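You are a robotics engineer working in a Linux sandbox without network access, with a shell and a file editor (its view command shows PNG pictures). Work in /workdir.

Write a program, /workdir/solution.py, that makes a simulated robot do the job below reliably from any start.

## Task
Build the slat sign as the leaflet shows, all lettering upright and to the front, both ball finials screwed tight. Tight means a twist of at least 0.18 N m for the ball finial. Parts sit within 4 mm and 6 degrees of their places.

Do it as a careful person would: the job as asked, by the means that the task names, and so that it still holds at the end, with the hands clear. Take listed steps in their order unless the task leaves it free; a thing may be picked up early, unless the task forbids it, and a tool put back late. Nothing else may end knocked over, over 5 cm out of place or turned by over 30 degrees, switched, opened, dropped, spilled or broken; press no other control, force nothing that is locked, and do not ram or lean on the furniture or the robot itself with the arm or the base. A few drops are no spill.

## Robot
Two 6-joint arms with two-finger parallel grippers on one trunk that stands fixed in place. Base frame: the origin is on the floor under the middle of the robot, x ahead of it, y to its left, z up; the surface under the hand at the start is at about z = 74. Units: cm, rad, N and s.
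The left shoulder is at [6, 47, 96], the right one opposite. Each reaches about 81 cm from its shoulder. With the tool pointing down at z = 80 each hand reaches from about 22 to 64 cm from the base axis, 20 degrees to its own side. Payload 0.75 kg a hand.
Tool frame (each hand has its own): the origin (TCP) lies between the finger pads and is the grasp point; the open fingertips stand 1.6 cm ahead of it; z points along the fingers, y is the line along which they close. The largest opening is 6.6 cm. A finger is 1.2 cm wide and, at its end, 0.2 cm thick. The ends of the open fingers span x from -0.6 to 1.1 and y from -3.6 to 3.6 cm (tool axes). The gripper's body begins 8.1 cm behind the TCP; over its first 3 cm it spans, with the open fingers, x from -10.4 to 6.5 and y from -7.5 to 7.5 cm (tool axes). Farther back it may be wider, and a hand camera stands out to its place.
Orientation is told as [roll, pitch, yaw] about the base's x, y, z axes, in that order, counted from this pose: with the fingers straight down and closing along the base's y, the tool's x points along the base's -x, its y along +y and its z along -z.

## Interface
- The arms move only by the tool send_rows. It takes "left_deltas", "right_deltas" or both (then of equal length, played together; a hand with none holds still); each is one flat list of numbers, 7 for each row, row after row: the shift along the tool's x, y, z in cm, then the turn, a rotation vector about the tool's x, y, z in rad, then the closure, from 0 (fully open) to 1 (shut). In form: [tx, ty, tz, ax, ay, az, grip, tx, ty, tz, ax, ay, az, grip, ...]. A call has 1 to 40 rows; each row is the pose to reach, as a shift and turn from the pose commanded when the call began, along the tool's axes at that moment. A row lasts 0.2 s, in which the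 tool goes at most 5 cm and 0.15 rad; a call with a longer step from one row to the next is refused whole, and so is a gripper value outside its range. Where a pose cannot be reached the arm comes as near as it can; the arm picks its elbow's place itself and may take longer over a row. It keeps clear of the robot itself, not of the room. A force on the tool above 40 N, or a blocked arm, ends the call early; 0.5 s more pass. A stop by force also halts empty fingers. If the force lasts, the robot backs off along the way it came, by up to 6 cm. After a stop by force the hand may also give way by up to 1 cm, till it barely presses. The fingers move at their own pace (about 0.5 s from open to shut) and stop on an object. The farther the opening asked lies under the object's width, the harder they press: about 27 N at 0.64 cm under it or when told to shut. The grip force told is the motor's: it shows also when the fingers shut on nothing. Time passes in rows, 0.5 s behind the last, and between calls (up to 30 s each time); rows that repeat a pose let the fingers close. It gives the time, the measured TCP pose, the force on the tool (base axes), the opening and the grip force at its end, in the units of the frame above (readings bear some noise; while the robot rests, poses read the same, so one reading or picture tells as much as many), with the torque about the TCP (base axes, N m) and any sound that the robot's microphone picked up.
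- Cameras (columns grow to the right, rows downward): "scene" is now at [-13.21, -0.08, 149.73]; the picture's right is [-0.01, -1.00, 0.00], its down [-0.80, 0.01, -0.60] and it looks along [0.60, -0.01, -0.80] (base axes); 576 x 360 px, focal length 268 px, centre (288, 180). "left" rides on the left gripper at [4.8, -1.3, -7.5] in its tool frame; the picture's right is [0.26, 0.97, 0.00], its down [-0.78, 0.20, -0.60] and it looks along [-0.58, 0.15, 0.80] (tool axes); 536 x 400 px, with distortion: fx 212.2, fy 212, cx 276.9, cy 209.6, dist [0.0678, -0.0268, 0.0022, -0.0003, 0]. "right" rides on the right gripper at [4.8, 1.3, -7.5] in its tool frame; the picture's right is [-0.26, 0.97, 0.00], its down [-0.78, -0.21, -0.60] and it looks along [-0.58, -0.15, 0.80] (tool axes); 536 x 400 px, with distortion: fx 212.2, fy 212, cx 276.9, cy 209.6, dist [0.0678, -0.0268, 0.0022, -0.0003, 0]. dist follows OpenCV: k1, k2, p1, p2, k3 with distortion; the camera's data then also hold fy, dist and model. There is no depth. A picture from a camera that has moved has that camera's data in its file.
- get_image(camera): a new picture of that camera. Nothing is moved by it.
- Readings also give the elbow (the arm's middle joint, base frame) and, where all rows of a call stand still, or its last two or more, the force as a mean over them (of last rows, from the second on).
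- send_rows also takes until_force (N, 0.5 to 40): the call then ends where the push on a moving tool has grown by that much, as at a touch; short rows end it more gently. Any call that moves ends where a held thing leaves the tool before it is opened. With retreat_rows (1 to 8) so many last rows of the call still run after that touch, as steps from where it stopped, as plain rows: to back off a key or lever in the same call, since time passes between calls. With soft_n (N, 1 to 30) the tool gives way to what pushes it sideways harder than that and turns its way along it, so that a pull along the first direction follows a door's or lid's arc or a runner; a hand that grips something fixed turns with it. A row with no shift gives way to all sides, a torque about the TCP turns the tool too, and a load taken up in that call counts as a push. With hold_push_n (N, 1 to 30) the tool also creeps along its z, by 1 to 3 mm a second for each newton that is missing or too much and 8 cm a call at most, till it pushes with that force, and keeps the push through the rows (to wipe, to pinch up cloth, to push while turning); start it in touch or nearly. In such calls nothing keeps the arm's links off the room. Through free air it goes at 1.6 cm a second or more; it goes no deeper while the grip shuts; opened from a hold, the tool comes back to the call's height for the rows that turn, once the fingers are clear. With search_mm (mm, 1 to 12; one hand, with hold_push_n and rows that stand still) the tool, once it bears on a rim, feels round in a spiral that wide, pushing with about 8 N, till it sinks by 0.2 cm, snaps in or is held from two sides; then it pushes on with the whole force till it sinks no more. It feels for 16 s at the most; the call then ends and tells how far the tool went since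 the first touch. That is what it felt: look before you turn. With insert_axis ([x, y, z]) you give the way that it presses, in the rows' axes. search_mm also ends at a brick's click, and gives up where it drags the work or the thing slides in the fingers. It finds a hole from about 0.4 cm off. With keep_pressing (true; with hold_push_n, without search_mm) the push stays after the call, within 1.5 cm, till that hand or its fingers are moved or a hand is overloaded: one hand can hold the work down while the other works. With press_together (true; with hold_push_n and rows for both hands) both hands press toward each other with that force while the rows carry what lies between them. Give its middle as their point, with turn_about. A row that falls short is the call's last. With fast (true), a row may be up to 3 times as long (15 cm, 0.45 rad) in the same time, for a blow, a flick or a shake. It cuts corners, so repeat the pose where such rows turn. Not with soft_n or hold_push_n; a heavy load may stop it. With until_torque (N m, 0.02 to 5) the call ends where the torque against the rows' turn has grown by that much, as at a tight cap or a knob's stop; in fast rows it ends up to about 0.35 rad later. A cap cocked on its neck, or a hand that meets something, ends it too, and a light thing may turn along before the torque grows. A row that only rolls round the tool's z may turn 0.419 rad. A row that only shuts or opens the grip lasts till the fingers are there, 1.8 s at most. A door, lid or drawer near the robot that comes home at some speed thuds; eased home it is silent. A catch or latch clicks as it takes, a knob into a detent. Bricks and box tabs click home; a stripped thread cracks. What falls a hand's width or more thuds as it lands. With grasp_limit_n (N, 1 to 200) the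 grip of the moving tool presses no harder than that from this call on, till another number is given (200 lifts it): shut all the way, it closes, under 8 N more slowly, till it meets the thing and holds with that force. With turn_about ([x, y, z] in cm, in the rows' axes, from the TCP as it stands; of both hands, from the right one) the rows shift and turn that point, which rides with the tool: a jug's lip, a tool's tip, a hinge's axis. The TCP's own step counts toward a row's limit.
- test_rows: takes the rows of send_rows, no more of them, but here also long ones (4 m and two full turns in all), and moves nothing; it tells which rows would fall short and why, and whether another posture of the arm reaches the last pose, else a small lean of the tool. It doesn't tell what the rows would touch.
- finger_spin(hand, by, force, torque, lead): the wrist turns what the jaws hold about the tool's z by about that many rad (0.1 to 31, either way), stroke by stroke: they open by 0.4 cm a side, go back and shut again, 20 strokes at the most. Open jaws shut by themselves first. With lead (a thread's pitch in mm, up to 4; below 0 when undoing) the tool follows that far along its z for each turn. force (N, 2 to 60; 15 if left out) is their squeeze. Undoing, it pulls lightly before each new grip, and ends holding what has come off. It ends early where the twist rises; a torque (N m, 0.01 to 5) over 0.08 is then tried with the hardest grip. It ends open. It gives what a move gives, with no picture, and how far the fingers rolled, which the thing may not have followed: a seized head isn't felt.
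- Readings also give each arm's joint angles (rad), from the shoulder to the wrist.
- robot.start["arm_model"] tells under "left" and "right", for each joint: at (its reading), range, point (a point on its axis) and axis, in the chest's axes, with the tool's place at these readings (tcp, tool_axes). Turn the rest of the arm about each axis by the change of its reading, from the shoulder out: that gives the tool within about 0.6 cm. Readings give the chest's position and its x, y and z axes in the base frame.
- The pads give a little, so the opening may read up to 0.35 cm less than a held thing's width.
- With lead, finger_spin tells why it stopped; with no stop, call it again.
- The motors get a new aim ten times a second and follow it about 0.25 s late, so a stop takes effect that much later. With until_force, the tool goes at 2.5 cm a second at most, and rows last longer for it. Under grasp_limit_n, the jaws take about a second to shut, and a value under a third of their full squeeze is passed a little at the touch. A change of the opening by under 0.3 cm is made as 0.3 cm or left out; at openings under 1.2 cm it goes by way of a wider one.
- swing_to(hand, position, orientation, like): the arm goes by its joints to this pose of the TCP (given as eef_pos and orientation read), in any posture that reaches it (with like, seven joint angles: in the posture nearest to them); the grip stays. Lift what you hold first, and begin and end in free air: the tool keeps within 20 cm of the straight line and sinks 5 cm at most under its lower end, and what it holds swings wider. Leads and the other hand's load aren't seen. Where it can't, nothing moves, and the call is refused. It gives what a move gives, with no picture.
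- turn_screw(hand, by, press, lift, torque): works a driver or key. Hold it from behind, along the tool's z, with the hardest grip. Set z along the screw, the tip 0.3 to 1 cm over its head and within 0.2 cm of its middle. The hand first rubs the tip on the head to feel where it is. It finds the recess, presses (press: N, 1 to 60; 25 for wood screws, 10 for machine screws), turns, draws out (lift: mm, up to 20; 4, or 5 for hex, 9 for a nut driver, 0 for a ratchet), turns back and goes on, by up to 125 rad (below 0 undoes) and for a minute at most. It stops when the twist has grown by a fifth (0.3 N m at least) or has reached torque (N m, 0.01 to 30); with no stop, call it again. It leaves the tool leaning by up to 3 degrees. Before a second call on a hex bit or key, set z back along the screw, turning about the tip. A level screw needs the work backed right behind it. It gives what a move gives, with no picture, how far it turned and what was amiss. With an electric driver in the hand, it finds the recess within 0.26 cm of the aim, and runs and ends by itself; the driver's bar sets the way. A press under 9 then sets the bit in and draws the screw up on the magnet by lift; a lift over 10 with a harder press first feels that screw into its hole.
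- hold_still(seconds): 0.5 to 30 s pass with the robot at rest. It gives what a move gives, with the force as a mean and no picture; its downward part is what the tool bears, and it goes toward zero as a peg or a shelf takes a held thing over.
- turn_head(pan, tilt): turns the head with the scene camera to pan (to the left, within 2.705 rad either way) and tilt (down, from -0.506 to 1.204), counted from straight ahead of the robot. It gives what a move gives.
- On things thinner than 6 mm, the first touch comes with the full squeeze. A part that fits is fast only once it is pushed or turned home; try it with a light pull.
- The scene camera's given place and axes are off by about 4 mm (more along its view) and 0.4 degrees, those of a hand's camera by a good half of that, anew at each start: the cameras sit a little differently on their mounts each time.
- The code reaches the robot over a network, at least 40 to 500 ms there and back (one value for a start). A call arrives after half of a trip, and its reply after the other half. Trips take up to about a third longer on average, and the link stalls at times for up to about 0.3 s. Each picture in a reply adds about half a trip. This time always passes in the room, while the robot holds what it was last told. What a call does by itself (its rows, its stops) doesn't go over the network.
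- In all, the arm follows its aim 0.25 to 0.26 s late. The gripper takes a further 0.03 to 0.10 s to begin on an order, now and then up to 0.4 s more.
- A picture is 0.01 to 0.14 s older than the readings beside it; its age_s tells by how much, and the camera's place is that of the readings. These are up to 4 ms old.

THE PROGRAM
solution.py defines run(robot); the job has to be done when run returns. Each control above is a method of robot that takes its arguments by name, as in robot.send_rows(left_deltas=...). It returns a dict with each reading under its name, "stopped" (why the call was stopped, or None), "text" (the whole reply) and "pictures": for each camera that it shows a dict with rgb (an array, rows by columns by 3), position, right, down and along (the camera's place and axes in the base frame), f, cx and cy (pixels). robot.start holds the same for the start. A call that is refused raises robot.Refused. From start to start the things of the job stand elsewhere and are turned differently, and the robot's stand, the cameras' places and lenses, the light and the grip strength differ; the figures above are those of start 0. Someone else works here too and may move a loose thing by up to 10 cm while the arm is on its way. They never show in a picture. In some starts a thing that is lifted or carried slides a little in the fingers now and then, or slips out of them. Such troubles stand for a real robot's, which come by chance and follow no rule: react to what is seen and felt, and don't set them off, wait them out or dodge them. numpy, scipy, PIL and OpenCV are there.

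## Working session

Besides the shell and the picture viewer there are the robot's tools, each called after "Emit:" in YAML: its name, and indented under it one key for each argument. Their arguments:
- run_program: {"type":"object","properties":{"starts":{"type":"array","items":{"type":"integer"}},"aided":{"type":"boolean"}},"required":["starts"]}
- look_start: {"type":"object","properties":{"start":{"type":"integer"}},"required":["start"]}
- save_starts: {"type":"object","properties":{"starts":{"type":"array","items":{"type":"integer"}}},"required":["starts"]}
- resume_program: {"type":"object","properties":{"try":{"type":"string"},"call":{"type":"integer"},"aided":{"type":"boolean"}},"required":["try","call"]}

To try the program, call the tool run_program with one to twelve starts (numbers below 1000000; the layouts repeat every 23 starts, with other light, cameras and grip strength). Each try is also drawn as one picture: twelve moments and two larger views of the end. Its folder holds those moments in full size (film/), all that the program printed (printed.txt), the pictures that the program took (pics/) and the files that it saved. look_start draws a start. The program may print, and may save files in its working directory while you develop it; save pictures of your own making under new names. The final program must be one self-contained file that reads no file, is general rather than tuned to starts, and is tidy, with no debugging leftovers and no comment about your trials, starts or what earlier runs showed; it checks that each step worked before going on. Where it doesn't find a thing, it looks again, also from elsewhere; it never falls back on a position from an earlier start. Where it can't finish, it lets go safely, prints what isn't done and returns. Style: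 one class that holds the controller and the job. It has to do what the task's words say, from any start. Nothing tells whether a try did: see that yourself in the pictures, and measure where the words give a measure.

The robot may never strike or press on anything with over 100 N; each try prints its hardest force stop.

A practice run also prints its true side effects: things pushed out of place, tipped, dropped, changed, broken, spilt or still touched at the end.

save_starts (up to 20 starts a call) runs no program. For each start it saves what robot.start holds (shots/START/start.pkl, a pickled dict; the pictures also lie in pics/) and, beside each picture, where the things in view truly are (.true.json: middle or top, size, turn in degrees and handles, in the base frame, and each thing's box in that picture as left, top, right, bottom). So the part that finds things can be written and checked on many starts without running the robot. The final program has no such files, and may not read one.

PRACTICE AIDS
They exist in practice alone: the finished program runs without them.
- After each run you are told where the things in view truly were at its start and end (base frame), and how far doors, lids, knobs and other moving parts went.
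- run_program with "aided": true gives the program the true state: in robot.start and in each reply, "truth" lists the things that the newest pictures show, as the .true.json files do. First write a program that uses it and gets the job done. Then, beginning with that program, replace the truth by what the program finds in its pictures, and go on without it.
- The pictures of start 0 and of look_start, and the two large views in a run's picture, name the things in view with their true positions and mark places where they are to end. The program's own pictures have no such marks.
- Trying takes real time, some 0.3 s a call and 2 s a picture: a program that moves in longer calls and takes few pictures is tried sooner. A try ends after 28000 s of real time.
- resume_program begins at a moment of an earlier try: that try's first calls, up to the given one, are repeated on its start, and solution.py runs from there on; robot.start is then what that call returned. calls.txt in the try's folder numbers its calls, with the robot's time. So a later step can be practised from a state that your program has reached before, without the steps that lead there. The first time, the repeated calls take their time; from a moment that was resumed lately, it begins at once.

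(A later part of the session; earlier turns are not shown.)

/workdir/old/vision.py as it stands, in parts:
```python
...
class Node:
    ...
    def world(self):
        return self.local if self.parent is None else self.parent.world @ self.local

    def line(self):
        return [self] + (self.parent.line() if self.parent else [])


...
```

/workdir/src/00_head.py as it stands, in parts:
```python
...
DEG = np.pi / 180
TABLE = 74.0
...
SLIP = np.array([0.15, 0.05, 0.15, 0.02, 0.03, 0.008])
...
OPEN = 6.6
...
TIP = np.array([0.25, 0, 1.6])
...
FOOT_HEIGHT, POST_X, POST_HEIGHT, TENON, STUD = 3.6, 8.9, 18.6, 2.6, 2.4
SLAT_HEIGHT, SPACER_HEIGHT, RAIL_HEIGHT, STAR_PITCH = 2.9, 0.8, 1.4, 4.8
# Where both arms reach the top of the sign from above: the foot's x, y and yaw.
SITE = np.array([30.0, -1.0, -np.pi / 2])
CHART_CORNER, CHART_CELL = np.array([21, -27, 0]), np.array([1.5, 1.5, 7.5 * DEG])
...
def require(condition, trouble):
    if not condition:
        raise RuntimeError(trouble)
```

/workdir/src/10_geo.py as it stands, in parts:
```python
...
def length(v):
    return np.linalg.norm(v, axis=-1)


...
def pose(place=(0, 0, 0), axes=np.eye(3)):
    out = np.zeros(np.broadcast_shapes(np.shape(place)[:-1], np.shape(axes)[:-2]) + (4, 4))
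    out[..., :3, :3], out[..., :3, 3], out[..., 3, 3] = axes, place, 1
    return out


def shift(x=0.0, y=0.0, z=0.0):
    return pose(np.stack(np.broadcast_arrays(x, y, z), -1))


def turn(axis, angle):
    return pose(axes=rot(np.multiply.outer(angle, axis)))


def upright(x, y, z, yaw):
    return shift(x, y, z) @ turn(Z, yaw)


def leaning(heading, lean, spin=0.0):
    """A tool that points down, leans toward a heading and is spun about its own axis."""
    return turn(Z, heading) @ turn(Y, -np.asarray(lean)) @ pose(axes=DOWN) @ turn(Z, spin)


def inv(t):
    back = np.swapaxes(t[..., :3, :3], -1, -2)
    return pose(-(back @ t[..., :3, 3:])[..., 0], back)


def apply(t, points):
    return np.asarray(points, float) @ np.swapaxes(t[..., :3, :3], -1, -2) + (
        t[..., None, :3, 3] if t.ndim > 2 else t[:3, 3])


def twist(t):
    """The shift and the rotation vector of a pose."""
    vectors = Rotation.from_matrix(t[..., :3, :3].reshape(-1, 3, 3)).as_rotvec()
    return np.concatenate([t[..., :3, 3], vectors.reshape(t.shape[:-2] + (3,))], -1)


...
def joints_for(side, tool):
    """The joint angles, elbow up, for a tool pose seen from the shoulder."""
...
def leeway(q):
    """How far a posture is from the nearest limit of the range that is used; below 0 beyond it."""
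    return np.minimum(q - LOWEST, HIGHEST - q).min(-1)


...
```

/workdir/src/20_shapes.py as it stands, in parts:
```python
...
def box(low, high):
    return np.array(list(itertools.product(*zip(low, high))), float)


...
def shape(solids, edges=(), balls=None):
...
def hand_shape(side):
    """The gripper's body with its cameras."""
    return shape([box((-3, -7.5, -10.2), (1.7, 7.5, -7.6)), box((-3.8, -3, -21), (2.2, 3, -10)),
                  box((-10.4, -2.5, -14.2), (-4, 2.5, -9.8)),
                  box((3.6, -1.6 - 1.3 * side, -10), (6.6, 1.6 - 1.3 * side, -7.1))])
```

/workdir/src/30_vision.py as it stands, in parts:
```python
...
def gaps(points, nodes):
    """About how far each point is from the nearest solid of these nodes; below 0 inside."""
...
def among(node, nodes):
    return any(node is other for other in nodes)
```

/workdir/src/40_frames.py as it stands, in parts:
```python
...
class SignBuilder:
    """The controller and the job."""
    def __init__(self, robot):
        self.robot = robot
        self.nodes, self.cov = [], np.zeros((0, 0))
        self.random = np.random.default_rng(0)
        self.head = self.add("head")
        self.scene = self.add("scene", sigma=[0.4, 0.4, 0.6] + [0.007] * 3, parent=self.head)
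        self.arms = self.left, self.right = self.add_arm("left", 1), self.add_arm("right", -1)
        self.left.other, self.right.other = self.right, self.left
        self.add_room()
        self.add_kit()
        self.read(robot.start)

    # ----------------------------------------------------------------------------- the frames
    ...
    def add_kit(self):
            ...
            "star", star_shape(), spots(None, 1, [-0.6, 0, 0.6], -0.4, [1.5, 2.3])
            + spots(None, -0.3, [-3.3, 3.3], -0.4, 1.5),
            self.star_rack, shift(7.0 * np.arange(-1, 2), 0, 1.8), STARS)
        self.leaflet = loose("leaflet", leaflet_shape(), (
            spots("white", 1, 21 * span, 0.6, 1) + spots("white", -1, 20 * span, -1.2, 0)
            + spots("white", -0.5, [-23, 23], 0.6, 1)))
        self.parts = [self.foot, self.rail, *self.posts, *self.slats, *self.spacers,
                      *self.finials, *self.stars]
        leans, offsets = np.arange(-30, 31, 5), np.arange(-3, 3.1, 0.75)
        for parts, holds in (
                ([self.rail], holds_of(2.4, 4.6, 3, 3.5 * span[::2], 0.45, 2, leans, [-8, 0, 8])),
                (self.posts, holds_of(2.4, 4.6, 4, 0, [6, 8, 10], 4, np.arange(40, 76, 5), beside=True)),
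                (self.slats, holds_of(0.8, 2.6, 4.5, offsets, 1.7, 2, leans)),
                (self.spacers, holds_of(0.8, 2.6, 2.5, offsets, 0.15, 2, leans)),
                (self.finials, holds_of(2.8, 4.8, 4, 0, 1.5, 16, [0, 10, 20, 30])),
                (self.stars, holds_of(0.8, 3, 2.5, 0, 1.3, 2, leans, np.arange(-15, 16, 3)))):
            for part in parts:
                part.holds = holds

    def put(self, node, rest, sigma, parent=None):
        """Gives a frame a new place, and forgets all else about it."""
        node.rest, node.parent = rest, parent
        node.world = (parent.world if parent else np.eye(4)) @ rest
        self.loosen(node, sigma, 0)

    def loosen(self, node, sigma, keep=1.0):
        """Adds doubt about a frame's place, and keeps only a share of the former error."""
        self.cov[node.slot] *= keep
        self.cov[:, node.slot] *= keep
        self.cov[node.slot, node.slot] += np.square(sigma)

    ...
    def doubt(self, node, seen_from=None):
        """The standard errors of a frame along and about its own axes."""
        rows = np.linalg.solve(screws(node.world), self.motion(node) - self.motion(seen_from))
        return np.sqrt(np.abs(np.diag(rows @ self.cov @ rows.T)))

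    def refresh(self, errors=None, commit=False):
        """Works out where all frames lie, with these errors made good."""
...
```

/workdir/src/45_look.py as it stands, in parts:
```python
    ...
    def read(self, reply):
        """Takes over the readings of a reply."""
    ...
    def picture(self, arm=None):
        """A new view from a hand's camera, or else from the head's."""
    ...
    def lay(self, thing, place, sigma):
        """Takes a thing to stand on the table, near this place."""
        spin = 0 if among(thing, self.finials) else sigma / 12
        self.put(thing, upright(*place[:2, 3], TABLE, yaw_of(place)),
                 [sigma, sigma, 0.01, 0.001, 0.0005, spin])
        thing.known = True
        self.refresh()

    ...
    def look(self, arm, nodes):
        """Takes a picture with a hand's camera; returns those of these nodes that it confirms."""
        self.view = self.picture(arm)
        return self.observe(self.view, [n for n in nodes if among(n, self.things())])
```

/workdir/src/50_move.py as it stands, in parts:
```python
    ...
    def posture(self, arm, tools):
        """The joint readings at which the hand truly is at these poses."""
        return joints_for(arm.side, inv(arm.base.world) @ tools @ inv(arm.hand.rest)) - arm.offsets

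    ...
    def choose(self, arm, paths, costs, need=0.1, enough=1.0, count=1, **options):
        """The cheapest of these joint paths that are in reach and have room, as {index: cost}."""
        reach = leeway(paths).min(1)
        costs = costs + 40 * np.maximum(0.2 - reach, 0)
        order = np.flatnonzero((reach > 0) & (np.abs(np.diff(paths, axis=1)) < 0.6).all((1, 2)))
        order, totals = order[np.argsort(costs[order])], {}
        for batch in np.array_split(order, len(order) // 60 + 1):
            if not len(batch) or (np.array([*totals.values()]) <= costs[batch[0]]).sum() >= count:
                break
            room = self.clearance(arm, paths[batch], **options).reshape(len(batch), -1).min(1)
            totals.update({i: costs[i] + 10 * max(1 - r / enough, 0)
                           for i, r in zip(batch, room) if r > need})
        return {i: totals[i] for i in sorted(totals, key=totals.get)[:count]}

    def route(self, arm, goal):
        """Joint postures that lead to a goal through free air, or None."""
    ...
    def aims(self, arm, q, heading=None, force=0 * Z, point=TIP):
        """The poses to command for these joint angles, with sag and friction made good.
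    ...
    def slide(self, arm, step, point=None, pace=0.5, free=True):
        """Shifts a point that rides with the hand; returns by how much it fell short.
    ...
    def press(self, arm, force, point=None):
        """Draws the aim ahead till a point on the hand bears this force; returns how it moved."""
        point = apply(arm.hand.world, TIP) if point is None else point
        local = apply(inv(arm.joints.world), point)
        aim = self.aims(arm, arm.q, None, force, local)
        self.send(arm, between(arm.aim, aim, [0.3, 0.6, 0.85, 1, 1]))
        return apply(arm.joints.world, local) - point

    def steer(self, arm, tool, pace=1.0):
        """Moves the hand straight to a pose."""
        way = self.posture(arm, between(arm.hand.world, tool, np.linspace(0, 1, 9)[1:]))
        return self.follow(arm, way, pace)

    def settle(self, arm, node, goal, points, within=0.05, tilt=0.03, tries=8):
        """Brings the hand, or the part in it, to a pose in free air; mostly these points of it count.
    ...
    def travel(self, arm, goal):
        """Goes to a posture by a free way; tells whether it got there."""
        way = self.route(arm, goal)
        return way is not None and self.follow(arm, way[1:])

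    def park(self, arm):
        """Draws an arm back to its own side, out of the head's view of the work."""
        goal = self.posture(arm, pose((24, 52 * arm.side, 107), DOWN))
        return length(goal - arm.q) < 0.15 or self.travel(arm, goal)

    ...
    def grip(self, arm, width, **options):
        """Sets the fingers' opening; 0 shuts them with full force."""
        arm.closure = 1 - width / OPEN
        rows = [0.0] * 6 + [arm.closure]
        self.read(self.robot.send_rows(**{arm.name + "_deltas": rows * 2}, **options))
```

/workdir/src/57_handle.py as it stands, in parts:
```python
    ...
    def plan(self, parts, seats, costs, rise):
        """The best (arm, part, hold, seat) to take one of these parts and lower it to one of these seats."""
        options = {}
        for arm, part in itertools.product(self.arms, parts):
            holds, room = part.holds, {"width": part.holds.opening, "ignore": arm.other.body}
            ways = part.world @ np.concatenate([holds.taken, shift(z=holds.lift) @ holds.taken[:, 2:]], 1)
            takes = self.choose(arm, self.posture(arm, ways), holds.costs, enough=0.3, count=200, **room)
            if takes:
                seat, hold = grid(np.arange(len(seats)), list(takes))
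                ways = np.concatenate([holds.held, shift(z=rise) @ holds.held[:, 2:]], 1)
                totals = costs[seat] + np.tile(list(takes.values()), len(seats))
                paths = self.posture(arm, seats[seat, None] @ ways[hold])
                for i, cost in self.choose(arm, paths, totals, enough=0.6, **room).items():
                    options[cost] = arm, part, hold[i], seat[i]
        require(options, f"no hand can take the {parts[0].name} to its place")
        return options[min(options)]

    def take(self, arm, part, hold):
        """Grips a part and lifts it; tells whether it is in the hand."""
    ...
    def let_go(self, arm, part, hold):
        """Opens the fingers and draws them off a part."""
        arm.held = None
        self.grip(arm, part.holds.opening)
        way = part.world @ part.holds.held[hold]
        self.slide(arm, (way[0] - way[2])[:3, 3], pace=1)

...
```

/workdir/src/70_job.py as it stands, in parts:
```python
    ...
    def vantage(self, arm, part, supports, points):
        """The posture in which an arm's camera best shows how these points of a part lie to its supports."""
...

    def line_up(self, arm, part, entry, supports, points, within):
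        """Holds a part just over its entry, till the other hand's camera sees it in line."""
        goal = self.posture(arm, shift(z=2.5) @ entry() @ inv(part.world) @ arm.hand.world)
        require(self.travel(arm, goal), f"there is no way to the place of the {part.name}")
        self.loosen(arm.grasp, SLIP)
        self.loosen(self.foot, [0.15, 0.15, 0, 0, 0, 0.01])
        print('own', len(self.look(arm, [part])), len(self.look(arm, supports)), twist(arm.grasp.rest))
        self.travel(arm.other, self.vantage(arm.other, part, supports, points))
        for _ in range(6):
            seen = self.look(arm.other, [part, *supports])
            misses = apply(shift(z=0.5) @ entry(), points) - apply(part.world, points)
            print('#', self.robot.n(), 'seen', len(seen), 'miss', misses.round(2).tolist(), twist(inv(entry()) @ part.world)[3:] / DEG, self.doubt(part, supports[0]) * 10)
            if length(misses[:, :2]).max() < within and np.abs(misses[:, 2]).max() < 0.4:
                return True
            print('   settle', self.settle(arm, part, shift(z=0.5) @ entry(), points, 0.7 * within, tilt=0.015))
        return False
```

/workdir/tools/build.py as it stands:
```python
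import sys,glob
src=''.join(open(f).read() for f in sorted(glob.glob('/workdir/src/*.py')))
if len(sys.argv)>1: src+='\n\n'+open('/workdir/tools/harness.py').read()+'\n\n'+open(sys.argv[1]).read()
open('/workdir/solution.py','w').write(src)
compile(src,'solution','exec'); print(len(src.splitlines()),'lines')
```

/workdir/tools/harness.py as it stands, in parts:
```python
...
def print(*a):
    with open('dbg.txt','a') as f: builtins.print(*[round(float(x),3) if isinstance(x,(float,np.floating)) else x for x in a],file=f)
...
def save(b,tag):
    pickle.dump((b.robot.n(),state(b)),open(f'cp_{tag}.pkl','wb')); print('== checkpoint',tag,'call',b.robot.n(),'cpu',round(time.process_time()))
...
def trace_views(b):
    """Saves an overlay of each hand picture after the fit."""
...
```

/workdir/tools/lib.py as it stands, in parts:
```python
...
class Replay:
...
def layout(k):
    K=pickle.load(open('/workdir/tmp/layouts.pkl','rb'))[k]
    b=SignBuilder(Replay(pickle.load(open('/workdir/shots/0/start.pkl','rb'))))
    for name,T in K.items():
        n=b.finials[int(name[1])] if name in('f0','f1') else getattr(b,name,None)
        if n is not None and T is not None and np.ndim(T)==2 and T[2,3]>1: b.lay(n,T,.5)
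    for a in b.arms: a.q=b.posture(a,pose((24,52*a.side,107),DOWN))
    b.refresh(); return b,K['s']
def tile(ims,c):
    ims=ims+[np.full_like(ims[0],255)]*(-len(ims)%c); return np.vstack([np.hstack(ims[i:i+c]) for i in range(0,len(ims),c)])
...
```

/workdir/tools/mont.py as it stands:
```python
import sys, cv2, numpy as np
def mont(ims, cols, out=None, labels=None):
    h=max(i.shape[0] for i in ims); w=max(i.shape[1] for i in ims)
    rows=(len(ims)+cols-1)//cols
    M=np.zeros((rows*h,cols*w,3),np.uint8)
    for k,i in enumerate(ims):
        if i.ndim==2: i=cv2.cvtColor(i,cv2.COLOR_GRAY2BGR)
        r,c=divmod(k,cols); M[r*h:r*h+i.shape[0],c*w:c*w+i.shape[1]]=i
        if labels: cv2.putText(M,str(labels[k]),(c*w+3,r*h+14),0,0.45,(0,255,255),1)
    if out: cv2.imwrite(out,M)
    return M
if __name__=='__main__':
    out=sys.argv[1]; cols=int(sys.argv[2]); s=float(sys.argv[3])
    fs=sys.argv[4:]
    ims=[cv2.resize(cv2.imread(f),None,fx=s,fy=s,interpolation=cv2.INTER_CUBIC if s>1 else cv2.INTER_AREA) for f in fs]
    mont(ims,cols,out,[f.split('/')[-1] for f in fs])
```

Emit:
resume_program:
  try: "019_start0"
  call: 131

```text
start 0: the program ran to its end; ended at 292 s after 15 calls; force stops 0; side effects: slat post1 is still touched; picture: runs/020_start0/film.png
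truly, at the start (base frame, cm): sign foot middle [63.0, -7.2, 75.8], turned -77.0 degrees; grooved post middle [66.1, 19.7, 86.5], turned -79.0 degrees; grooved post middle [67.6, 11.8, 86.5], turned 101.0 degrees; spacer strip middle [37.9, -31.7, 75.6], turned -87.0 degrees; green slat middle [46.9, 15.3, 75.9], turned -80.0 degrees; spacer strip middle [41.8, -31.5, 75.6], turned -87.0 degrees; blue slat middle [35.1, 13.3, 75.9], turned -80.0 degrees; spacer strip middle [45.7, -31.2, 75.6], turned -87.0 degrees; white slat middle [50.8, 16.0, 75.9], turned -80.0 degrees; spacer strip middle [49.6, -31.0, 75.6], turned -87.0 degrees; yellow slat middle [39.0, 14.0, 75.9], turned -80.0 degrees; spacer strip middle [53.5, -30.8, 75.6], turned -87.0 degrees; red slat middle [42.9, 14.7, 75.9], turned -80.0 degrees; cross rail middle [50.2, -6.5, 74.7], turned -99.0 degrees; red star middle [64.0, -33.4, 77.3], turned -77.0 degrees; white star middle [65.6, -40.2, 77.3], turned -77.0 degrees
truly, at the end (base frame, cm): sign foot middle [28.4, -2.8, 75.8], turned -88.0 degrees; grooved post middle [66.0, 19.8, 86.5], turned -80.0 degrees; grooved post middle [67.5, 11.9, 89.9], turned 100.0 degrees; spacer strip middle [37.9, -31.7, 75.6], turned -87.0 degrees; green slat middle [46.9, 15.3, 75.9], turned -80.0 degrees; spacer strip middle [41.8, -31.5, 75.6], turned -87.0 degrees; blue slat middle [35.1, 13.3, 75.9], turned -80.0 degrees; spacer strip middle [45.7, -31.2, 75.6], turned -87.0 degrees; white slat middle [50.8, 16.0, 75.9], turned -80.0 degrees; spacer strip middle [49.6, -31.0, 75.6], turned -87.0 degrees; yellow slat middle [39.0, 14.0, 75.9], turned -80.0 degrees; spacer strip middle [53.5, -30.8, 75.6], turned -87.0 degrees; red slat middle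 [42.9, 14.7, 75.9], turned -80.0 degrees; cross rail middle [26.6, -35.2, 74.7], turned 90.0 degrees; red star middle [64.0, -33.4, 77.3], turned -77.0 degrees; white star middle [65.6, -40.2, 77.3], turned -77.0 degrees

    ~~~~~~~^^^^^^^^^^^^^^^^^^^^^^^^^^^^^^^^^^^^^^^^^^^^^^^^^^^^^^^^^^^^^^^^^^^^^^^^^^^^
  File "solution.py", line 67, in require
    raise RuntimeError(trouble)
RuntimeError: a move is out of reach
```

```bash
cd /workdir && d=$(ls -d runs/* | tail -1) && echo $d && cat $d/dbg.txt | cut -c1-250; ls $d | head -40
```

```text
runs/020_start0
left 92 [ 0.    0.56 11.02  1.58  1.58 -0.91]
take post left short [-0.02  0.02 -0.01] width 2.32
   held 1 2.3 [ 0.18  0.02  1.56  0.01 -0.02 -0.  ]
True
== checkpoint post call 146 cpu 1
Traceback (most recent call last):
  File "solution.py", line 1625, in run
    try: main(r)
         ~~~~^^^
  File "solution.py", line 1643, in main
    b.line_up(a,p,lambda:shift(z=TENON)@seat(),[f],[-TENON*Z],.05); save(b,'lined')
    ~~~~~~~~~^^^^^^^^^^^^^^^^^^^^^^^^^^^^^^^^^^^^^^^^^^^^^^^^^^^^^
  File "solution.py", line 1556, in line_up
    require(self.travel(arm, goal), f"there is no way to the place of the {part.name}")
            ~~~~~~~~~~~^^^^^^^^^^^
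  File "solution.py", line 1229, in travel
    return way is not None and self.follow(arm, way[1:])
                               ~~~~~~~~~~~^^^^^^^^^^^^^^
  File "solution.py", line 1155, in follow
    done = self.send(arm, self.aims(arm, path[1:], heading, force))
  File "solution.py", line 1117, in send
    require(leeway(joints_for(arm.side, aims)).min() > -0.07, "a move is out of reach")
    ~~~~~~~^^^^^^^^^^^^^^^^^^^^^^^^^^^^^^^^^^^^^^^^^^^^^^^^^^^^^^^^^^^^^^^^^^^^^^^^^^^^
  File "solution.py", line 67, in require
    raise RuntimeError(trouble)
RuntimeError: a move is out of reach

calls 146 cpu 1
calls.txt
cp_post.pkl
dbg.txt
film
film.png
log.pkl
pics
printed.txt
solution.py
v0139.jpg
v0141.jpg
v0146.jpg
```

```bash
cd /workdir && cat >> tools/lib.py <<'EOF'
def load(run,tag):
    n,d=pickle.load(open(glob.glob(f'/workdir/runs/{run}*')[0]+f'/cp_{tag}.pkl','rb'))
    b=SignBuilder(Replay(pickle.load(open('/workdir/shots/0/start.pkl','rb')))); views=[a.view for a in b.arms]; b.__dict__.update(d)
    for a,v in zip(b.arms,views): v.camera=a.camera; a.view=v
    return b
EOF
python - <<'EOF'
import sys; sys.path.insert(0,'tools')
from lib import *
b=load('020','post'); a=b.left; p=a.held; f=b.foot
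seat=f.world@upright(POST_X,0,FOOT_HEIGHT,np.pi)
g=b.posture(a,shift(z=5.1)@seat@inv(p.world)@a.hand.world); print(a.q,g,leeway(g),a.offsets)
w=b.route(a,g); print(w)
print(joints_for(1,b.aims(a,w)))
EOF
```

```text
[ 0.72  1.06  0.61 -0.98  0.97  1.25] [ 1.49  1.2   0.28 -1.04  1.58  1.44] -0.047049093952318044 [-0.    0.    0.    0.01  0.    0.03]
[[ 0.72  1.06  0.61 -0.98  0.97  1.25]
 [ 1.15  0.88  0.44 -1.23  1.34  1.46]
 [ 1.49  1.2   0.28 -1.04  1.58  1.44]]
[[ 0.72  1.04  0.6  -0.99  0.97  1.25]
 [ 1.15  0.86  0.42 -1.24  1.34  1.46]
 [ 1.49  1.18  0.27 -1.05  1.59  1.44]]
```

```bash
cd /workdir && tail -2 runs/020_start0/calls.txt && cat > tmp/x4.py <<'EOF'
def main(robot):
    b=load(robot,'020_start0','post'); trace_views(b); f=b.foot
    for a in b.arms: a.view=b.picture(a)
    a=b.left; p=a.held
    for hole in (-1,):
        seat=lambda: f.world@upright(hole*POST_X,0,FOOT_HEIGHT,np.pi)
        b.line_up(a,p,lambda:shift(z=TENON)@seat(),[f],[-TENON*Z],.05); save(b,'lined')
        for d in (1.0,1.0,1.0,.5):
            s=b.slide(a,-d*Z,apply(p.world,-TENON*Z),.25,free=False); b.loosen(a.grasp,SLIP); b.look(a.other,[p,f])
            print('#',robot.n(),'short',s,b.reply[a.name+'_ft_force'],twist(inv(seat())@p.world)*([1]*3+[1/DEG]*3))
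EOF
python tools/build.py tmp/x4.py
```

```text
145 292.0 s send_rows
146 292.1 s get_image
1645 lines
```

Emit:
resume_program:
  try: "020_start0"
  call: 146

```text
start 0: the program ran to its end; ended at 330 s after 28 calls; force stops 0; side effects: slat post1 is still touched; picture: runs/021_start0/film.png
truly, at the start (base frame, cm): sign foot middle [63.0, -7.2, 75.8], turned -77.0 degrees; grooved post middle [66.1, 19.7, 86.5], turned -79.0 degrees; grooved post middle [67.6, 11.8, 86.5], turned 101.0 degrees; spacer strip middle [37.9, -31.7, 75.6], turned -87.0 degrees; green slat middle [46.9, 15.3, 75.9], turned -80.0 degrees; spacer strip middle [41.8, -31.5, 75.6], turned -87.0 degrees; blue slat middle [35.1, 13.3, 75.9], turned -80.0 degrees; spacer strip middle [45.7, -31.2, 75.6], turned -87.0 degrees; white slat middle [50.8, 16.0, 75.9], turned -80.0 degrees; spacer strip middle [49.6, -31.0, 75.6], turned -87.0 degrees; yellow slat middle [39.0, 14.0, 75.9], turned -80.0 degrees; spacer strip middle [53.5, -30.8, 75.6], turned -87.0 degrees; red slat middle [42.9, 14.7, 75.9], turned -80.0 degrees; cross rail middle [50.2, -6.5, 74.7], turned -99.0 degrees; red star middle [64.0, -33.4, 77.3], turned -77.0 degrees; white star middle [65.6, -40.2, 77.3], turned -77.0 degrees
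truly, at the end (base frame, cm): sign foot middle [28.4, -2.8, 75.8], turned -88.0 degrees; grooved post middle [66.0, 19.8, 86.5], turned -80.0 degrees; grooved post middle [28.3, 6.0, 86.9], turned 92.0 degrees; spacer strip middle [37.9, -31.7, 75.6], turned -87.0 degrees; green slat middle [46.9, 15.3, 75.9], turned -80.0 degrees; spacer strip middle [41.8, -31.5, 75.6], turned -87.0 degrees; blue slat middle [35.1, 13.3, 75.9], turned -80.0 degrees; spacer strip middle [45.7, -31.2, 75.6], turned -87.0 degrees; white slat middle [50.8, 16.0, 75.9], turned -80.0 degrees; spacer strip middle [49.6, -31.0, 75.6], turned -87.0 degrees; yellow slat middle [39.0, 14.0, 75.9], turned -80.0 degrees; spacer strip middle [53.5, -30.8, 75.6], turned -87.0 degrees; red slat middle [42.9, 14.7, 75.9], turned -80.0 degrees; cross rail middle [26.6, -35.2, 74.7], turned 90.0 degrees; red star middle [64.0, -33.4, 77.3], turned -77.0 degrees; white star middle [65.6, -40.2, 77.3], turned -77.0 degrees
```

```bash
cd /workdir && d=$(ls -d runs/* | tail -1) && echo $d && cat $d/dbg.txt | cut -c1-250; ls $d | grep jpg | xargs
```

```text
runs/021_start0
own 1 0 [ 0.13  0.04  1.55  0.01 -0.01 -0.01]
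vantage [0.92 1.17] [np.int64(0), np.float64(140.0), np.float64(40.0), np.float64(180.0), np.int64(14)]
# 154 seen 2 miss [[-0.05, 0.12, -1.97]] [-0.28  0.12  0.09] [0.56 0.61 0.75 0.07 0.04 0.1 ]
   settle 0.084
# 163 seen 2 miss [[0.07, 0.05, 0.02]] [-0.2  -0.29  0.19] [0.46 0.49 0.69 0.06 0.04 0.09]
   settle 0.014
# 166 seen 2 miss [[0.01, -0.01, -0.03]] [-0.21 -0.64  0.1 ] [0.39 0.42 0.6  0.06 0.04 0.08]
== checkpoint lined call 166 cpu 2
# 168 short [-0.03 -0.03  0.08] [0.3, -1.6, 1.5] [ 0.03  0.01  2.01 -0.39  0.34 -0.22]
# 170 short [ 0.02 -0.01  0.03] [-0.5, 3.9, 1.2] [-0.02  0.02  0.96 -0.46 -0.47  0.03]
# 172 short [-0.08  0.05 -0.06] [-1.1, -0.6, 2.7] [ 0.02 -0.01  0.06 -0.24  0.07 -0.04]
# 174 short [-0.27  0.11 -0.51] [-1.6, 0.5, 6.9] [ 0.01 -0.04  0.1   0.2  -0.43  0.12]
calls 174 cpu 2
v0150.jpg v0151.jpg v0154.jpg v0163.jpg v0166.jpg v0168.jpg v0170.jpg v0172.jpg v0174.jpg
```

```bash
cd /workdir/runs/021_start0 && python ../../tools/mont.py ../../tmp/a.png 2 0.7 v0151.jpg v0154.jpg v0166.jpg v0174.jpg
```

```text
(no output)
```

View /workdir/tmp/a.png

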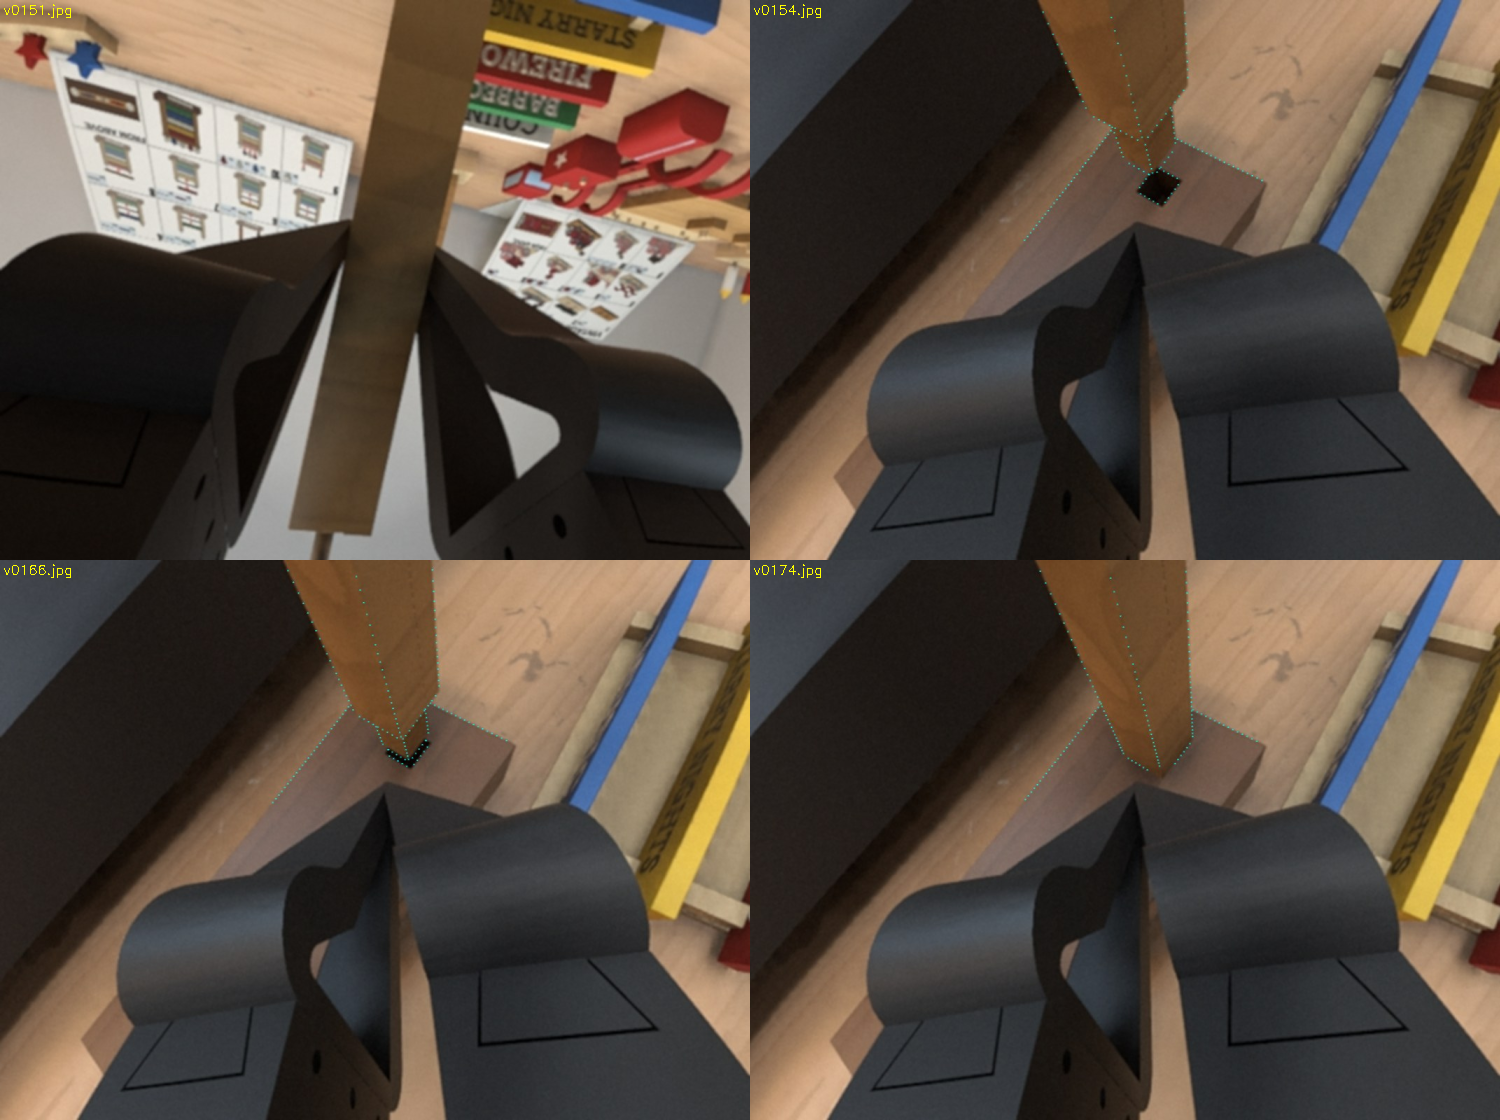

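```bash
cd /workdir && python - <<'EOF'
def sub(f,a,b,n=1):
    s=open(f).read(); assert a in s,(f,a); open(f,'w').write(s.replace(a,b,n))
s=open('src/70_job.py').read()
s=s[:s.index('    def line_up')]+'''    def line_up(self, arm, part, entry, joint, heights):
        """Holds a part at these heights over its entry, till the other hand's camera sees it in line."""
        for height in heights + heights[-1:] * 4:
            self.settle(arm, part, shift(z=height) @ entry(), joint.points, 0.7 * joint.play, 0.015)
            seen = self.look(arm.other, [part, *joint.supports])
            misses = apply(shift(z=heights[-1]) @ entry(), joint.points) - apply(part.world, joint.points)
            print('#', self.robot.n(), 'seen', len(seen), 'miss', misses.round(2).tolist(), twist(inv(entry()) @ part.world)[3:] / DEG, self.doubt(part, joint.supports[0]) * 10)
            if length(misses[:, :2]).max() < joint.play and np.abs(misses[:, 2]).max() < 0.4:
                break
        return among(part, seen)

    def enter(self, arm, part, joint, seat):
        """Carries a part to its entry and starts it in; tells whether it has gone in."""
        def entry():
            return shift(z=joint.depth) @ joint.seat() @ pose(axes=seat[:3, :3])

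        top = joint.clear + 0.8
        goal = self.posture(arm, shift(z=top + 1) @ entry() @ inv(part.world) @ arm.hand.world)
        require(self.travel(arm, goal), f"there is no way to the place of the {part.name}")
        self.loosen(arm.grasp, SLIP)
        self.loosen(self.foot, [0.15, 0.15, 0, 0, 0, 0.01])
        print('own', len(self.look(arm, [part, *joint.supports])), twist(arm.grasp.rest))
        self.grip(arm.other, OPEN)
        self.travel(arm.other, self.vantage(arm.other, part, joint.supports, joint.points))
        self.look(arm.other, [part, *joint.supports])
        self.line_up(arm, part, entry, joint, [top] * (joint.clear > 0) + [0.5])
        middle = apply(part.world, joint.points).mean(0)
        short = self.slide(arm, -(0.5 + min(joint.depth, 1.0)) * Z, middle, 0.25, free=False)
        self.loosen(arm.grasp, SLIP)
        seen = self.look(arm.other, [part, *joint.supports])
        print('#', self.robot.n(), 'in', len(seen), short, self.reply[arm.name + '_ft_force'], (apply(inv(entry()) @ part.world, joint.points) - joint.points).round(2).tolist())
        return True

    def mount(self, parts, joint):
        """Takes one of these parts and sets it in its place."""
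        for _ in range(4):
            arm, part, hold, k = self.plan(parts, joint.seat() @ joint.ways, 3 * joint.ways[:, 2, 3],
                                           joint.depth + joint.clear + 2 - joint.ways[:, 2, 3])
            print('plan', part.name, arm.name, hold, twist(part.holds.held[hold, 2] @ pose(TIP)), joint.ways[k, 2, 3])
            if self.take(arm, part, hold):
                break
        save(self, f'{len(self.built)}held')
        self.enter(arm, part, joint, joint.ways[k])
        save(self, f'{len(self.built)}in')
        self.finish(arm, part, hold, joint, joint.ways[k])
        self.built.append(part)
        save(self, f'{len(self.built)}')
        return part

    def finish(self, arm, part, hold, joint, way):
        goal = joint.seat() @ way
        middle = apply(part.world, joint.points).mean(0)
        step = apply(goal, joint.points).mean(0) - middle
        if step[2] < -3:
            self.park(arm.other)
            self.steer(arm, shift(z=0.5) @ goal @ inv(part.world) @ arm.hand.world)
            middle = apply(part.world, joint.points).mean(0)
            step = apply(goal, joint.points).mean(0) - middle
        print('down', self.slide(arm, step * Z, middle, 0.3, free=False), self.reply[arm.name + '_ft_force'], twist(inv(goal) @ part.world))
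        if joint.push:
            print('push', self.press(arm, -joint.push * Z, middle), self.reply[arm.name + '_ft_force'], self.press(arm, -2 * Z, middle))
        if among(part, self.finials):
            self.screw(arm, part)
        place = part.world
        self.put(part, inv(joint.parent.world) @ joint.seat() @ pose(axes=way[:3, :3]), joint.sigma, joint.parent)
        self.let_go(arm, part, hold)
        seen = self.look(arm, [part, *joint.supports])
        print('#', self.robot.n(), 'after', len(seen), twist(inv(joint.seat() @ pose(axes=way[:3, :3])) @ part.world) * np.repeat([1, 1 / DEG], 3))

    def screw(self, arm, part):
        pass

    def gate(self, height):
        """The frame midway between the two posts, at this height over the foot."""
        left, right = sorted((apply(post.world, height * Z) for post in self.posts),
                             key=lambda point: point @ self.foot.world[:3, 0])
        return upright(*(left + right) / 2, np.arctan2(*(right - left)[1::-1]))

    def steps(self):
        """The leaflet's steps, each as the parts that will do and the joint that takes one of them."""
        def joint(parent, seat, depth, points, play, sigma, supports=None, ways=np.eye(4), clear=0, push=0):
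            return SimpleNamespace(parent=parent, seat=seat, depth=depth, points=np.array(points, float),
                                   play=play, sigma=sigma, supports=supports or [parent],
                                   ways=np.reshape(ways, (-1, 4, 4)), clear=clear, push=push)

        foot, rail, flips = self.foot, self.rail, turn(Z, [0, np.pi])
        for x, yaw in ((POST_X, np.pi), (-POST_X, 0)):
            yield self.posts, joint(
                foot, lambda: foot.world @ upright(x, 0, FOOT_HEIGHT, yaw), TENON, [-TENON * Z], 0.06,
                [0.03, 0.03, 0.05, 0.01, 0.01, 0.02], push=12)
        level, drops = 0.0, shift(z=np.arange(0.2, 7, 0.6))
        for slat in self.slats:
            for parts, height, ways in ((self.spacers, SPACER_HEIGHT, drops[:, None] @ flips),
                                        ([slat], SLAT_HEIGHT, drops)):
                yield parts, joint(foot, lambda: self.gate(level), POST_HEIGHT - level,
                                   [-8.4 * X, 8.4 * X], 0.08, [0.07, 0.04, 0.15, 0.015, 0.01, 0.004],
                                   self.posts, ways, clear=STUD)
                level += height
        yield [rail], joint(foot, lambda: self.gate(POST_HEIGHT), STUD, [-POST_X * X, POST_X * X], 0.08,
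                            [0.1, 0.1, 0.1, 0.01, 0.005, 0.008], self.posts, flips, push=8)
        for post in self.posts:
            yield self.finials, joint(
                post, lambda: post.world @ shift(z=POST_HEIGHT + RAIL_HEIGHT), STUD - RAIL_HEIGHT,
                [0 * Z], 0.06, [0.05, 0.05, 0.2, 0.01, 0.01, 0], [post, rail],
                turn(Z, np.arange(8) * np.pi / 4))
        for star, x in zip(self.stars, (-STAR_PITCH, 0, STAR_PITCH)):
            yield [star], joint(
                rail, lambda: self.front(rail) @ shift(x, 0, RAIL_HEIGHT), 1.1, [-1.1 * Z], 0.05,
                [0.03, 0.03, 0.1, 0.02, 0.02, 0.04], push=10)

    def front(self, part):
        """The frame of a part that is the same both ways round, turned to face as the foot does."""
        return part.world @ turn(Z, np.pi * (part.world[:3, 0] @ self.foot.world[:3, 0] < 0))

    def assemble(self, stop=99):
        for k, (parts, joint) in enumerate(self.steps()):
            if len(self.built) <= k < stop:
                self.mount([part for part in parts if not among(part, self.built)], joint)
'''
open('src/70_job.py','w').write(s)
sub('src/40_frames.py','        self.add_kit()\n','        self.add_kit()\n        self.built = []\n')
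sub('src/57_handle.py','''                ways = np.concatenate([holds.held, shift(z=rise) @ holds.held[:, 2:]], 1)
                totals = costs[seat] + np.tile(list(takes.values()), len(seats))
                paths = self.posture(arm, seats[seat, None] @ ways[hold])
                for i, cost in self.choose(arm, paths, totals, enough=0.6, **room).items():''','''                ways = seats[seat, None] @ holds.held[hold]
                rises = shift(z=np.outer((rise + 0 * costs)[seat], [0.15, 0.4, 0.7, 1]))
                paths = self.posture(arm, np.concatenate([ways, rises @ ways[:, 2:]], 1))
                totals = costs[seat] + np.tile(list(takes.values()), len(seats))
                for i, cost in self.choose(arm, paths, totals, enough=0.6, **room).items():''')
sub('src/57_handle.py','''        return options[min(options)]
''','''        self.cost = min(options)
        return options[min(options)]
''')
sub('src/40_frames.py','16, [0, 10, 20, 30])','16, np.arange(0, 51, 10))')
EOF
cat > tmp/site.py <<'EOF'
import sys; sys.path.insert(0,'tools')
from lib import *
import lib
for site in [(30,-1,-90),(30,1,-90),(30,1,-96),(26,1,-90),(34,1,-90),(30,3,-90),(30,1,-84),(30,-1,-97)]:
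    b,s=layout(int(sys.argv[1])); b.lay(b.foot,upright(site[0],site[1],TABLE,site[2]*DEG),.1)
    b.lay(b.rail,upright(26,-35,TABLE,np.pi/2),.1); b.lay(b.finials[0],upright(26,33,TABLE,0),.1); b.lay(b.finials[1],upright(33,-46,TABLE,0),.1)
    out=[]; t=time.time()
    for parts,j in b.steps():
        parts=[p for p in parts if not among(p,b.built)]
        try:
            arm,part,hold,k=b.plan(parts,j.seat()@j.ways,3*j.ways[:,2,3],j.depth+j.clear+2-j.ways[:,2,3])
            H=part.holds.held[hold,2]; out.append(f"{part.name[-4:]}{arm.name[0].upper()}{b.cost-3*j.ways[k,2,3]:.0f}/{np.arccos(-H[2,2])/DEG:.0f}"+(f"d{j.ways[k,2,3]:.1f}" if j.ways[k,2,3]>.3 else ''))
        except RuntimeError as e: part=parts[0]; k=0; out.append(part.name[-4:]+'FAIL')
        b.put(part,inv(j.parent.world)@j.seat()@pose(axes=j.ways[k,:3,:3]),0,j.parent); b.refresh(); b.built.append(part)
    print(site,round(time.time()-t),' '.join(out),flush=True)
EOF
python tmp/site.py 22
```

```text
(30, -1, -90) 10 postL10/60 postL3/45 acerFAIL slatFAIL acerR4/15d5.6 slatL5/20d2.6 acerR4/15d2.0 slatL3/10 acerR0/0 slatL0/5 acerR0/0 slatL0/5 railR11/0 nialL0/0 nialR0/0 starR7/15 starR5/0 starR6/0
(30, 1, -90) 9 postL9/65 postL3/45 acerFAIL slatFAIL acerR4/15d5.6 slatL5/20d2.6 acerR4/15d2.0 slatL3/10 acerR0/0 slatL0/0 acerR0/0 slatL0/0 railR11/0 nialL0/0 nialR0/0 starR8/15 starR6/5 starR6/0
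(30, 1, -96) 8 postL9/65 postL3/45 acerFAIL slatFAIL acerR4/15d5.6 slatL0/0d5.0 acerR4/15d2.0 slatL3/10 acerR0/0 slatL0/0 acerR0/5 slatL0/0 railR11/0 nialL0/0 nialR0/0 starR8/20 starR6/5 starR6/0
(26, 1, -90) 10 postL9/65 postL3/45 acerFAIL slatL4/15d6.8 acerR4/15d5.6 slatL5/20d2.6 acerR4/15d2.0 slatL3/10 acerR0/0 slatL0/0 acerR0/0 slatL0/0 railR11/0 nialL0/0 nialR0/0 starR7/15 starR5/0 starR6/0
(34, 1, -90) 7 postL9/65 postL3/45 acerFAIL slatFAIL acerR4/15d5.6 slatL1/0d5.0 acerR4/15d2.0 slatL3/10 acerR1/0 slatL0/5 acerR1/10 slatL0/5 railR12/0 nialL0/0 nialR0/0 starR9/25 starR7/10 starR6/0
(30, 3, -90) 7 postL9/65 postL3/45 acerFAIL slatFAIL acerR4/15d5.6 slatL6/20d2.6 acerR4/15d2.0 slatL3/10 acerR1/0 slatL0/0 acerR0/5 slatL0/0 railR12/0 nialL0/0 nialR0/0 starR9/25 starR7/10 starR6/0
(30, 1, -84) 9 postL10/60 postL3/45 acerFAIL slatFAIL acerR4/15d5.6 slatL5/20d2.6 acerR4/15d2.0 slatL3/10 acerR0/0 slatL0/0 acerR0/0 slatL0/0 railR11/0 nialL0/0 nialR0/0 starR8/20 starR6/5 starR6/0
(30, -1, -97) 10 postL9/65 postL3/45 acerFAIL slatFAIL acerR4/15d5.6 slatL5/20d2.6 acerR4/15d2.0 slatL3/10 acerR0/0 slatL0/5 acerR0/0 slatL0/5 railR11/0 nialL0/0 nialR0/0 starR7/15 starR5/0 starR6/0
```

```bash
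cd /workdir && python - <<'EOF'
def sub(f,a,b,n=1):
    s=open(f).read(); assert a in s,(f,a); open(f,'w').write(s.replace(a,b,n))
sub('src/20_shapes.py','box((-10.4, -2.5, -14.2), (-4, 2.5, -9.8)),','box((-10.4, -2.5, -14.2), (-4, 0, -9.8)), box((-10.4, 0, -14.2), (-4, 2.5, -9.8)),')
sub('src/50_move.py','40 * np.maximum(0.2 - reach, 0)','600 * np.maximum(0.2 - reach, 0) ** 2')
sub('src/40_frames.py','np.arange(-3, 3.1, 0.75)','np.r_[0, np.outer([-1, 1], [1.5, 2.5, 3, 3.5]).ravel()]')
sub('src/00_head.py','np.array([30.0, -1.0, -np.pi / 2])','np.array([30.0, 0.0, -92 * DEG])')
sub('src/70_job.py','np.arange(0.2, 7, 0.6)','np.arange(0.2, 10, 0.7)')
sub('tmp/site.py','[(30,-1,-90),(30,1,-90),(30,1,-96),(26,1,-90),(34,1,-90),(30,3,-90),(30,1,-84),(30,-1,-97)]','[(30,0,-92),(28.4,-2.8,-88),(25,-3,-90)]')
sub('tmp/site.py','''{np.arccos(-H[2,2])/DEG:.0f}"''','''{np.arccos(-H[2,2])/DEG:.0f}x{apply(H,TIP)[0]:.1f}"''')
EOF
python tmp/site.py 22
```

```text
(30, 0, -92) 10 postL13/65x-0.0 postL3/40x0.0 acerR3/20x3.5d8.6 slatL3/5x-3.5d7.9 acerR4/20x3.0d4.4 slatL3/20x3.5d2.3 acerR3/20x-3.5d0.9 slatL2/10x2.5 acerR0/0x0.0 slatL0/0x0.0 acerR0/0x0.0 slatL0/0x0.0 railR11/0x0.0 nialL0/0x0.0 nialR0/0x0.0 starR6/15x0.0 starR5/5x0.0 starR6/5x0.0
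(28.4, -2.8, -88) 11 postL30/60x-0.0 postL3/40x0.0 acerR3/20x3.5d8.6 slatL4/20x3.5d5.8 acerR4/20x3.0d4.4 slatL3/20x3.5d2.3 acerR3/20x3.5d0.9 slatL2/15x2.5 acerR0/0x0.0 slatL0/5x0.0 acerR0/0x0.0 slatL0/5x0.0 railR11/0x0.0 nialL0/0x0.0 nialR0/0x0.0 starR6/5x0.0 starR5/0x0.0 starR6/5x0.0
(25, -3, -90) 12 postL22/60x-0.0 postL3/40x0.0 acerR3/20x3.5d8.6 slatL4/20x3.5d5.8 acerR4/20x3.0d4.4 slatL3/20x3.5d2.3 acerR3/20x-3.5d0.9 slatL2/10x2.5 acerR0/0x0.0 slatL0/5x0.0 acerR0/0x0.0 slatL0/5x0.0 railR11/0x0.0 nialL0/0x0.0 nialR0/0x0.0 starR6/5x0.0 starR5/0x0.0 starR6/5x0.0
```

```bash
cd /workdir && cat > tmp/gap.py <<'EOF'
import sys; sys.path.insert(0,'tools')
from lib import *
b,s=layout(22); b.lay(b.foot,upright(30,0,TABLE,-92*DEG),.1); b.rail.known=False
for p,x,y in zip(b.posts,(POST_X,-POST_X),(np.pi,0)): b.put(p,upright(x,0,FOOT_HEIGHT,y),0,b.foot)
b.refresh(); a=b.right; B=a.hand.shape.balls; print(B.round(1)[B[:,2]<-9.5].tolist(),B[-1])
for lean in (15,20,25,30):
  for x in (2.5,3,3.5,4,4.5):
    out=[]
    for d in (8,7,6,5,4,3):
        T=b.gate(np.arange(d,20,.5)[:,None] if 0 else d)@turn(Z,np.pi)@shift(x,0,.15)@leaning(0,lean*DEG)@pose(-TIP)
        P=apply(shift(z=np.arange(0,14,.5))@T,B[:,:3]); g=(gaps(P,b.posts)-B[:,3]-.3).min(0); out.append(f'{g.min():.1f}({B[g.argmin(),0]:.0f},{B[g.argmin(),2]:.0f})')
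    print(lean,x,*out)
EOF
python tmp/gap.py; python - <<'EOF'
import glob
print(sorted(glob.glob('/workdir/runs/021_start0/film/*'))[-4:])
EOF
```

```text
[[-0.8, 0.0, -18.2, 3.5], [-0.8, 0.0, -12.8, 3.5], [-9.3, -1.2, -13.1, 1.4], [-9.3, -1.2, -10.9, 1.4], [-7.2, -1.2, -13.1, 1.4], [-7.2, -1.2, -10.9, 1.4], [-5.1, -1.2, -13.1, 1.4], [-5.1, -1.2, -10.9, 1.4], [-9.3, 1.2, -13.1, 1.4], [-9.3, 1.2, -10.9, 1.4], [-7.2, 1.2, -13.1, 1.4], [-7.2, 1.2, -10.9, 1.4], [-5.1, 1.2, -13.1, 1.4], [-5.1, 1.2, -10.9, 1.4]] [ 5.1   1.3  -8.55  1.86]
15 2.5 -0.0(-9,-11) -0.7(-9,-11) -0.7(-9,-11) -0.7(-9,-13) -1.6(-9,-11) -1.7(-9,-11)
15 3 -0.0(-9,-11) -0.7(-9,-11) -0.7(-9,-11) -1.0(-7,-11) -1.6(-9,-11) -1.7(-9,-11)
15 3.5 -0.5(-7,-11) -0.7(-9,-11) -0.7(-9,-11) -1.2(-7,-11) -1.6(-9,-11) -1.7(-9,-11)
15 4 -0.6(-7,-11) -0.7(-9,-11) -0.7(-9,-11) -1.2(-7,-11) -1.7(-7,-11) -1.7(-9,-11)
15 4.5 -0.6(-7,-11) -0.7(-7,-11) -0.7(-7,-11) -1.2(-7,-11) -1.7(-7,-11) -1.7(-7,-11)
20 2.5 0.0(5,-9) -0.3(-9,-11) -0.3(-9,-11) -0.3(-9,-11) -1.2(-9,-11) -1.3(-9,-11)
20 3 0.4(-9,-11) -0.6(-9,-11) -0.7(-9,-11) -0.7(-9,-11) -1.2(-9,-11) -1.7(-9,-11)
20 3.5 0.4(-9,-11) -0.6(-9,-11) -0.7(-9,-11) -0.7(-9,-11) -1.2(-9,-11) -1.7(-9,-11)
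20 4 0.2(-7,-11) -0.6(-9,-11) -0.7(-9,-11) -0.8(-7,-11) -1.2(-9,-11) -1.7(-9,-11)
20 4.5 -0.3(-7,-11) -0.6(-9,-11) -0.7(-9,-11) -0.9(-7,-11) -1.3(-7,-11) -1.7(-9,-11)
25 2.5 -0.6(5,-9) -0.6(5,-9) -0.6(5,-9) -0.6(5,-9) -0.6(5,-9) -0.8(-1,-18)
25 3 -0.1(5,-9) -0.1(5,-9) -0.1(5,-9) -0.1(5,-9) -0.5(-9,-11) -0.5(-1,-18)
25 3.5 0.4(5,-9) 0.1(-9,-11) 0.1(-9,-11) 0.1(-9,-11) -0.8(-9,-11) -1.0(-9,-11)
25 4 0.8(-9,-11) -0.2(-9,-11) -0.4(-9,-11) -0.4(-9,-11) -0.8(-9,-11) -1.5(-9,-11)
25 4.5 0.8(-9,-11) -0.2(-9,-11) -0.7(-9,-11) -0.7(-9,-11) -0.8(-9,-11) -1.7(-9,-11)
30 2.5 -1.2(5,-9) -1.2(5,-9) -1.2(5,-9) -1.6(-1,-18) -1.6(-1,-18) -1.6(-1,-18)
30 3 -0.7(5,-9) -0.7(5,-9) -0.9(-1,-18) -1.1(-1,-18) -1.1(-1,-18) -1.5(-1,-18)
30 3.5 -0.2(5,-9) -0.2(5,-9) -0.6(-1,-18) -0.6(-1,-18) -0.6(-1,-18) -1.5(-1,-18)
30 4 0.3(5,-9) 0.1(-1,-18) -0.1(-1,-18) -0.1(-1,-18) -0.5(-1,-18) -1.1(-1,-18)
30 4.5 0.8(5,-9) 0.4(-9,-11) 0.4(-9,-11) 0.4(-9,-11) -0.6(-9,-11) -0.6(-9,-11)
['/workdir/runs/021_start0/film/08_322s.png', '/workdir/runs/021_start0/film/09_322s.png', '/workdir/runs/021_start0/film/10_330s.png', '/workdir/runs/021_start0/film/11_330s.png']
```

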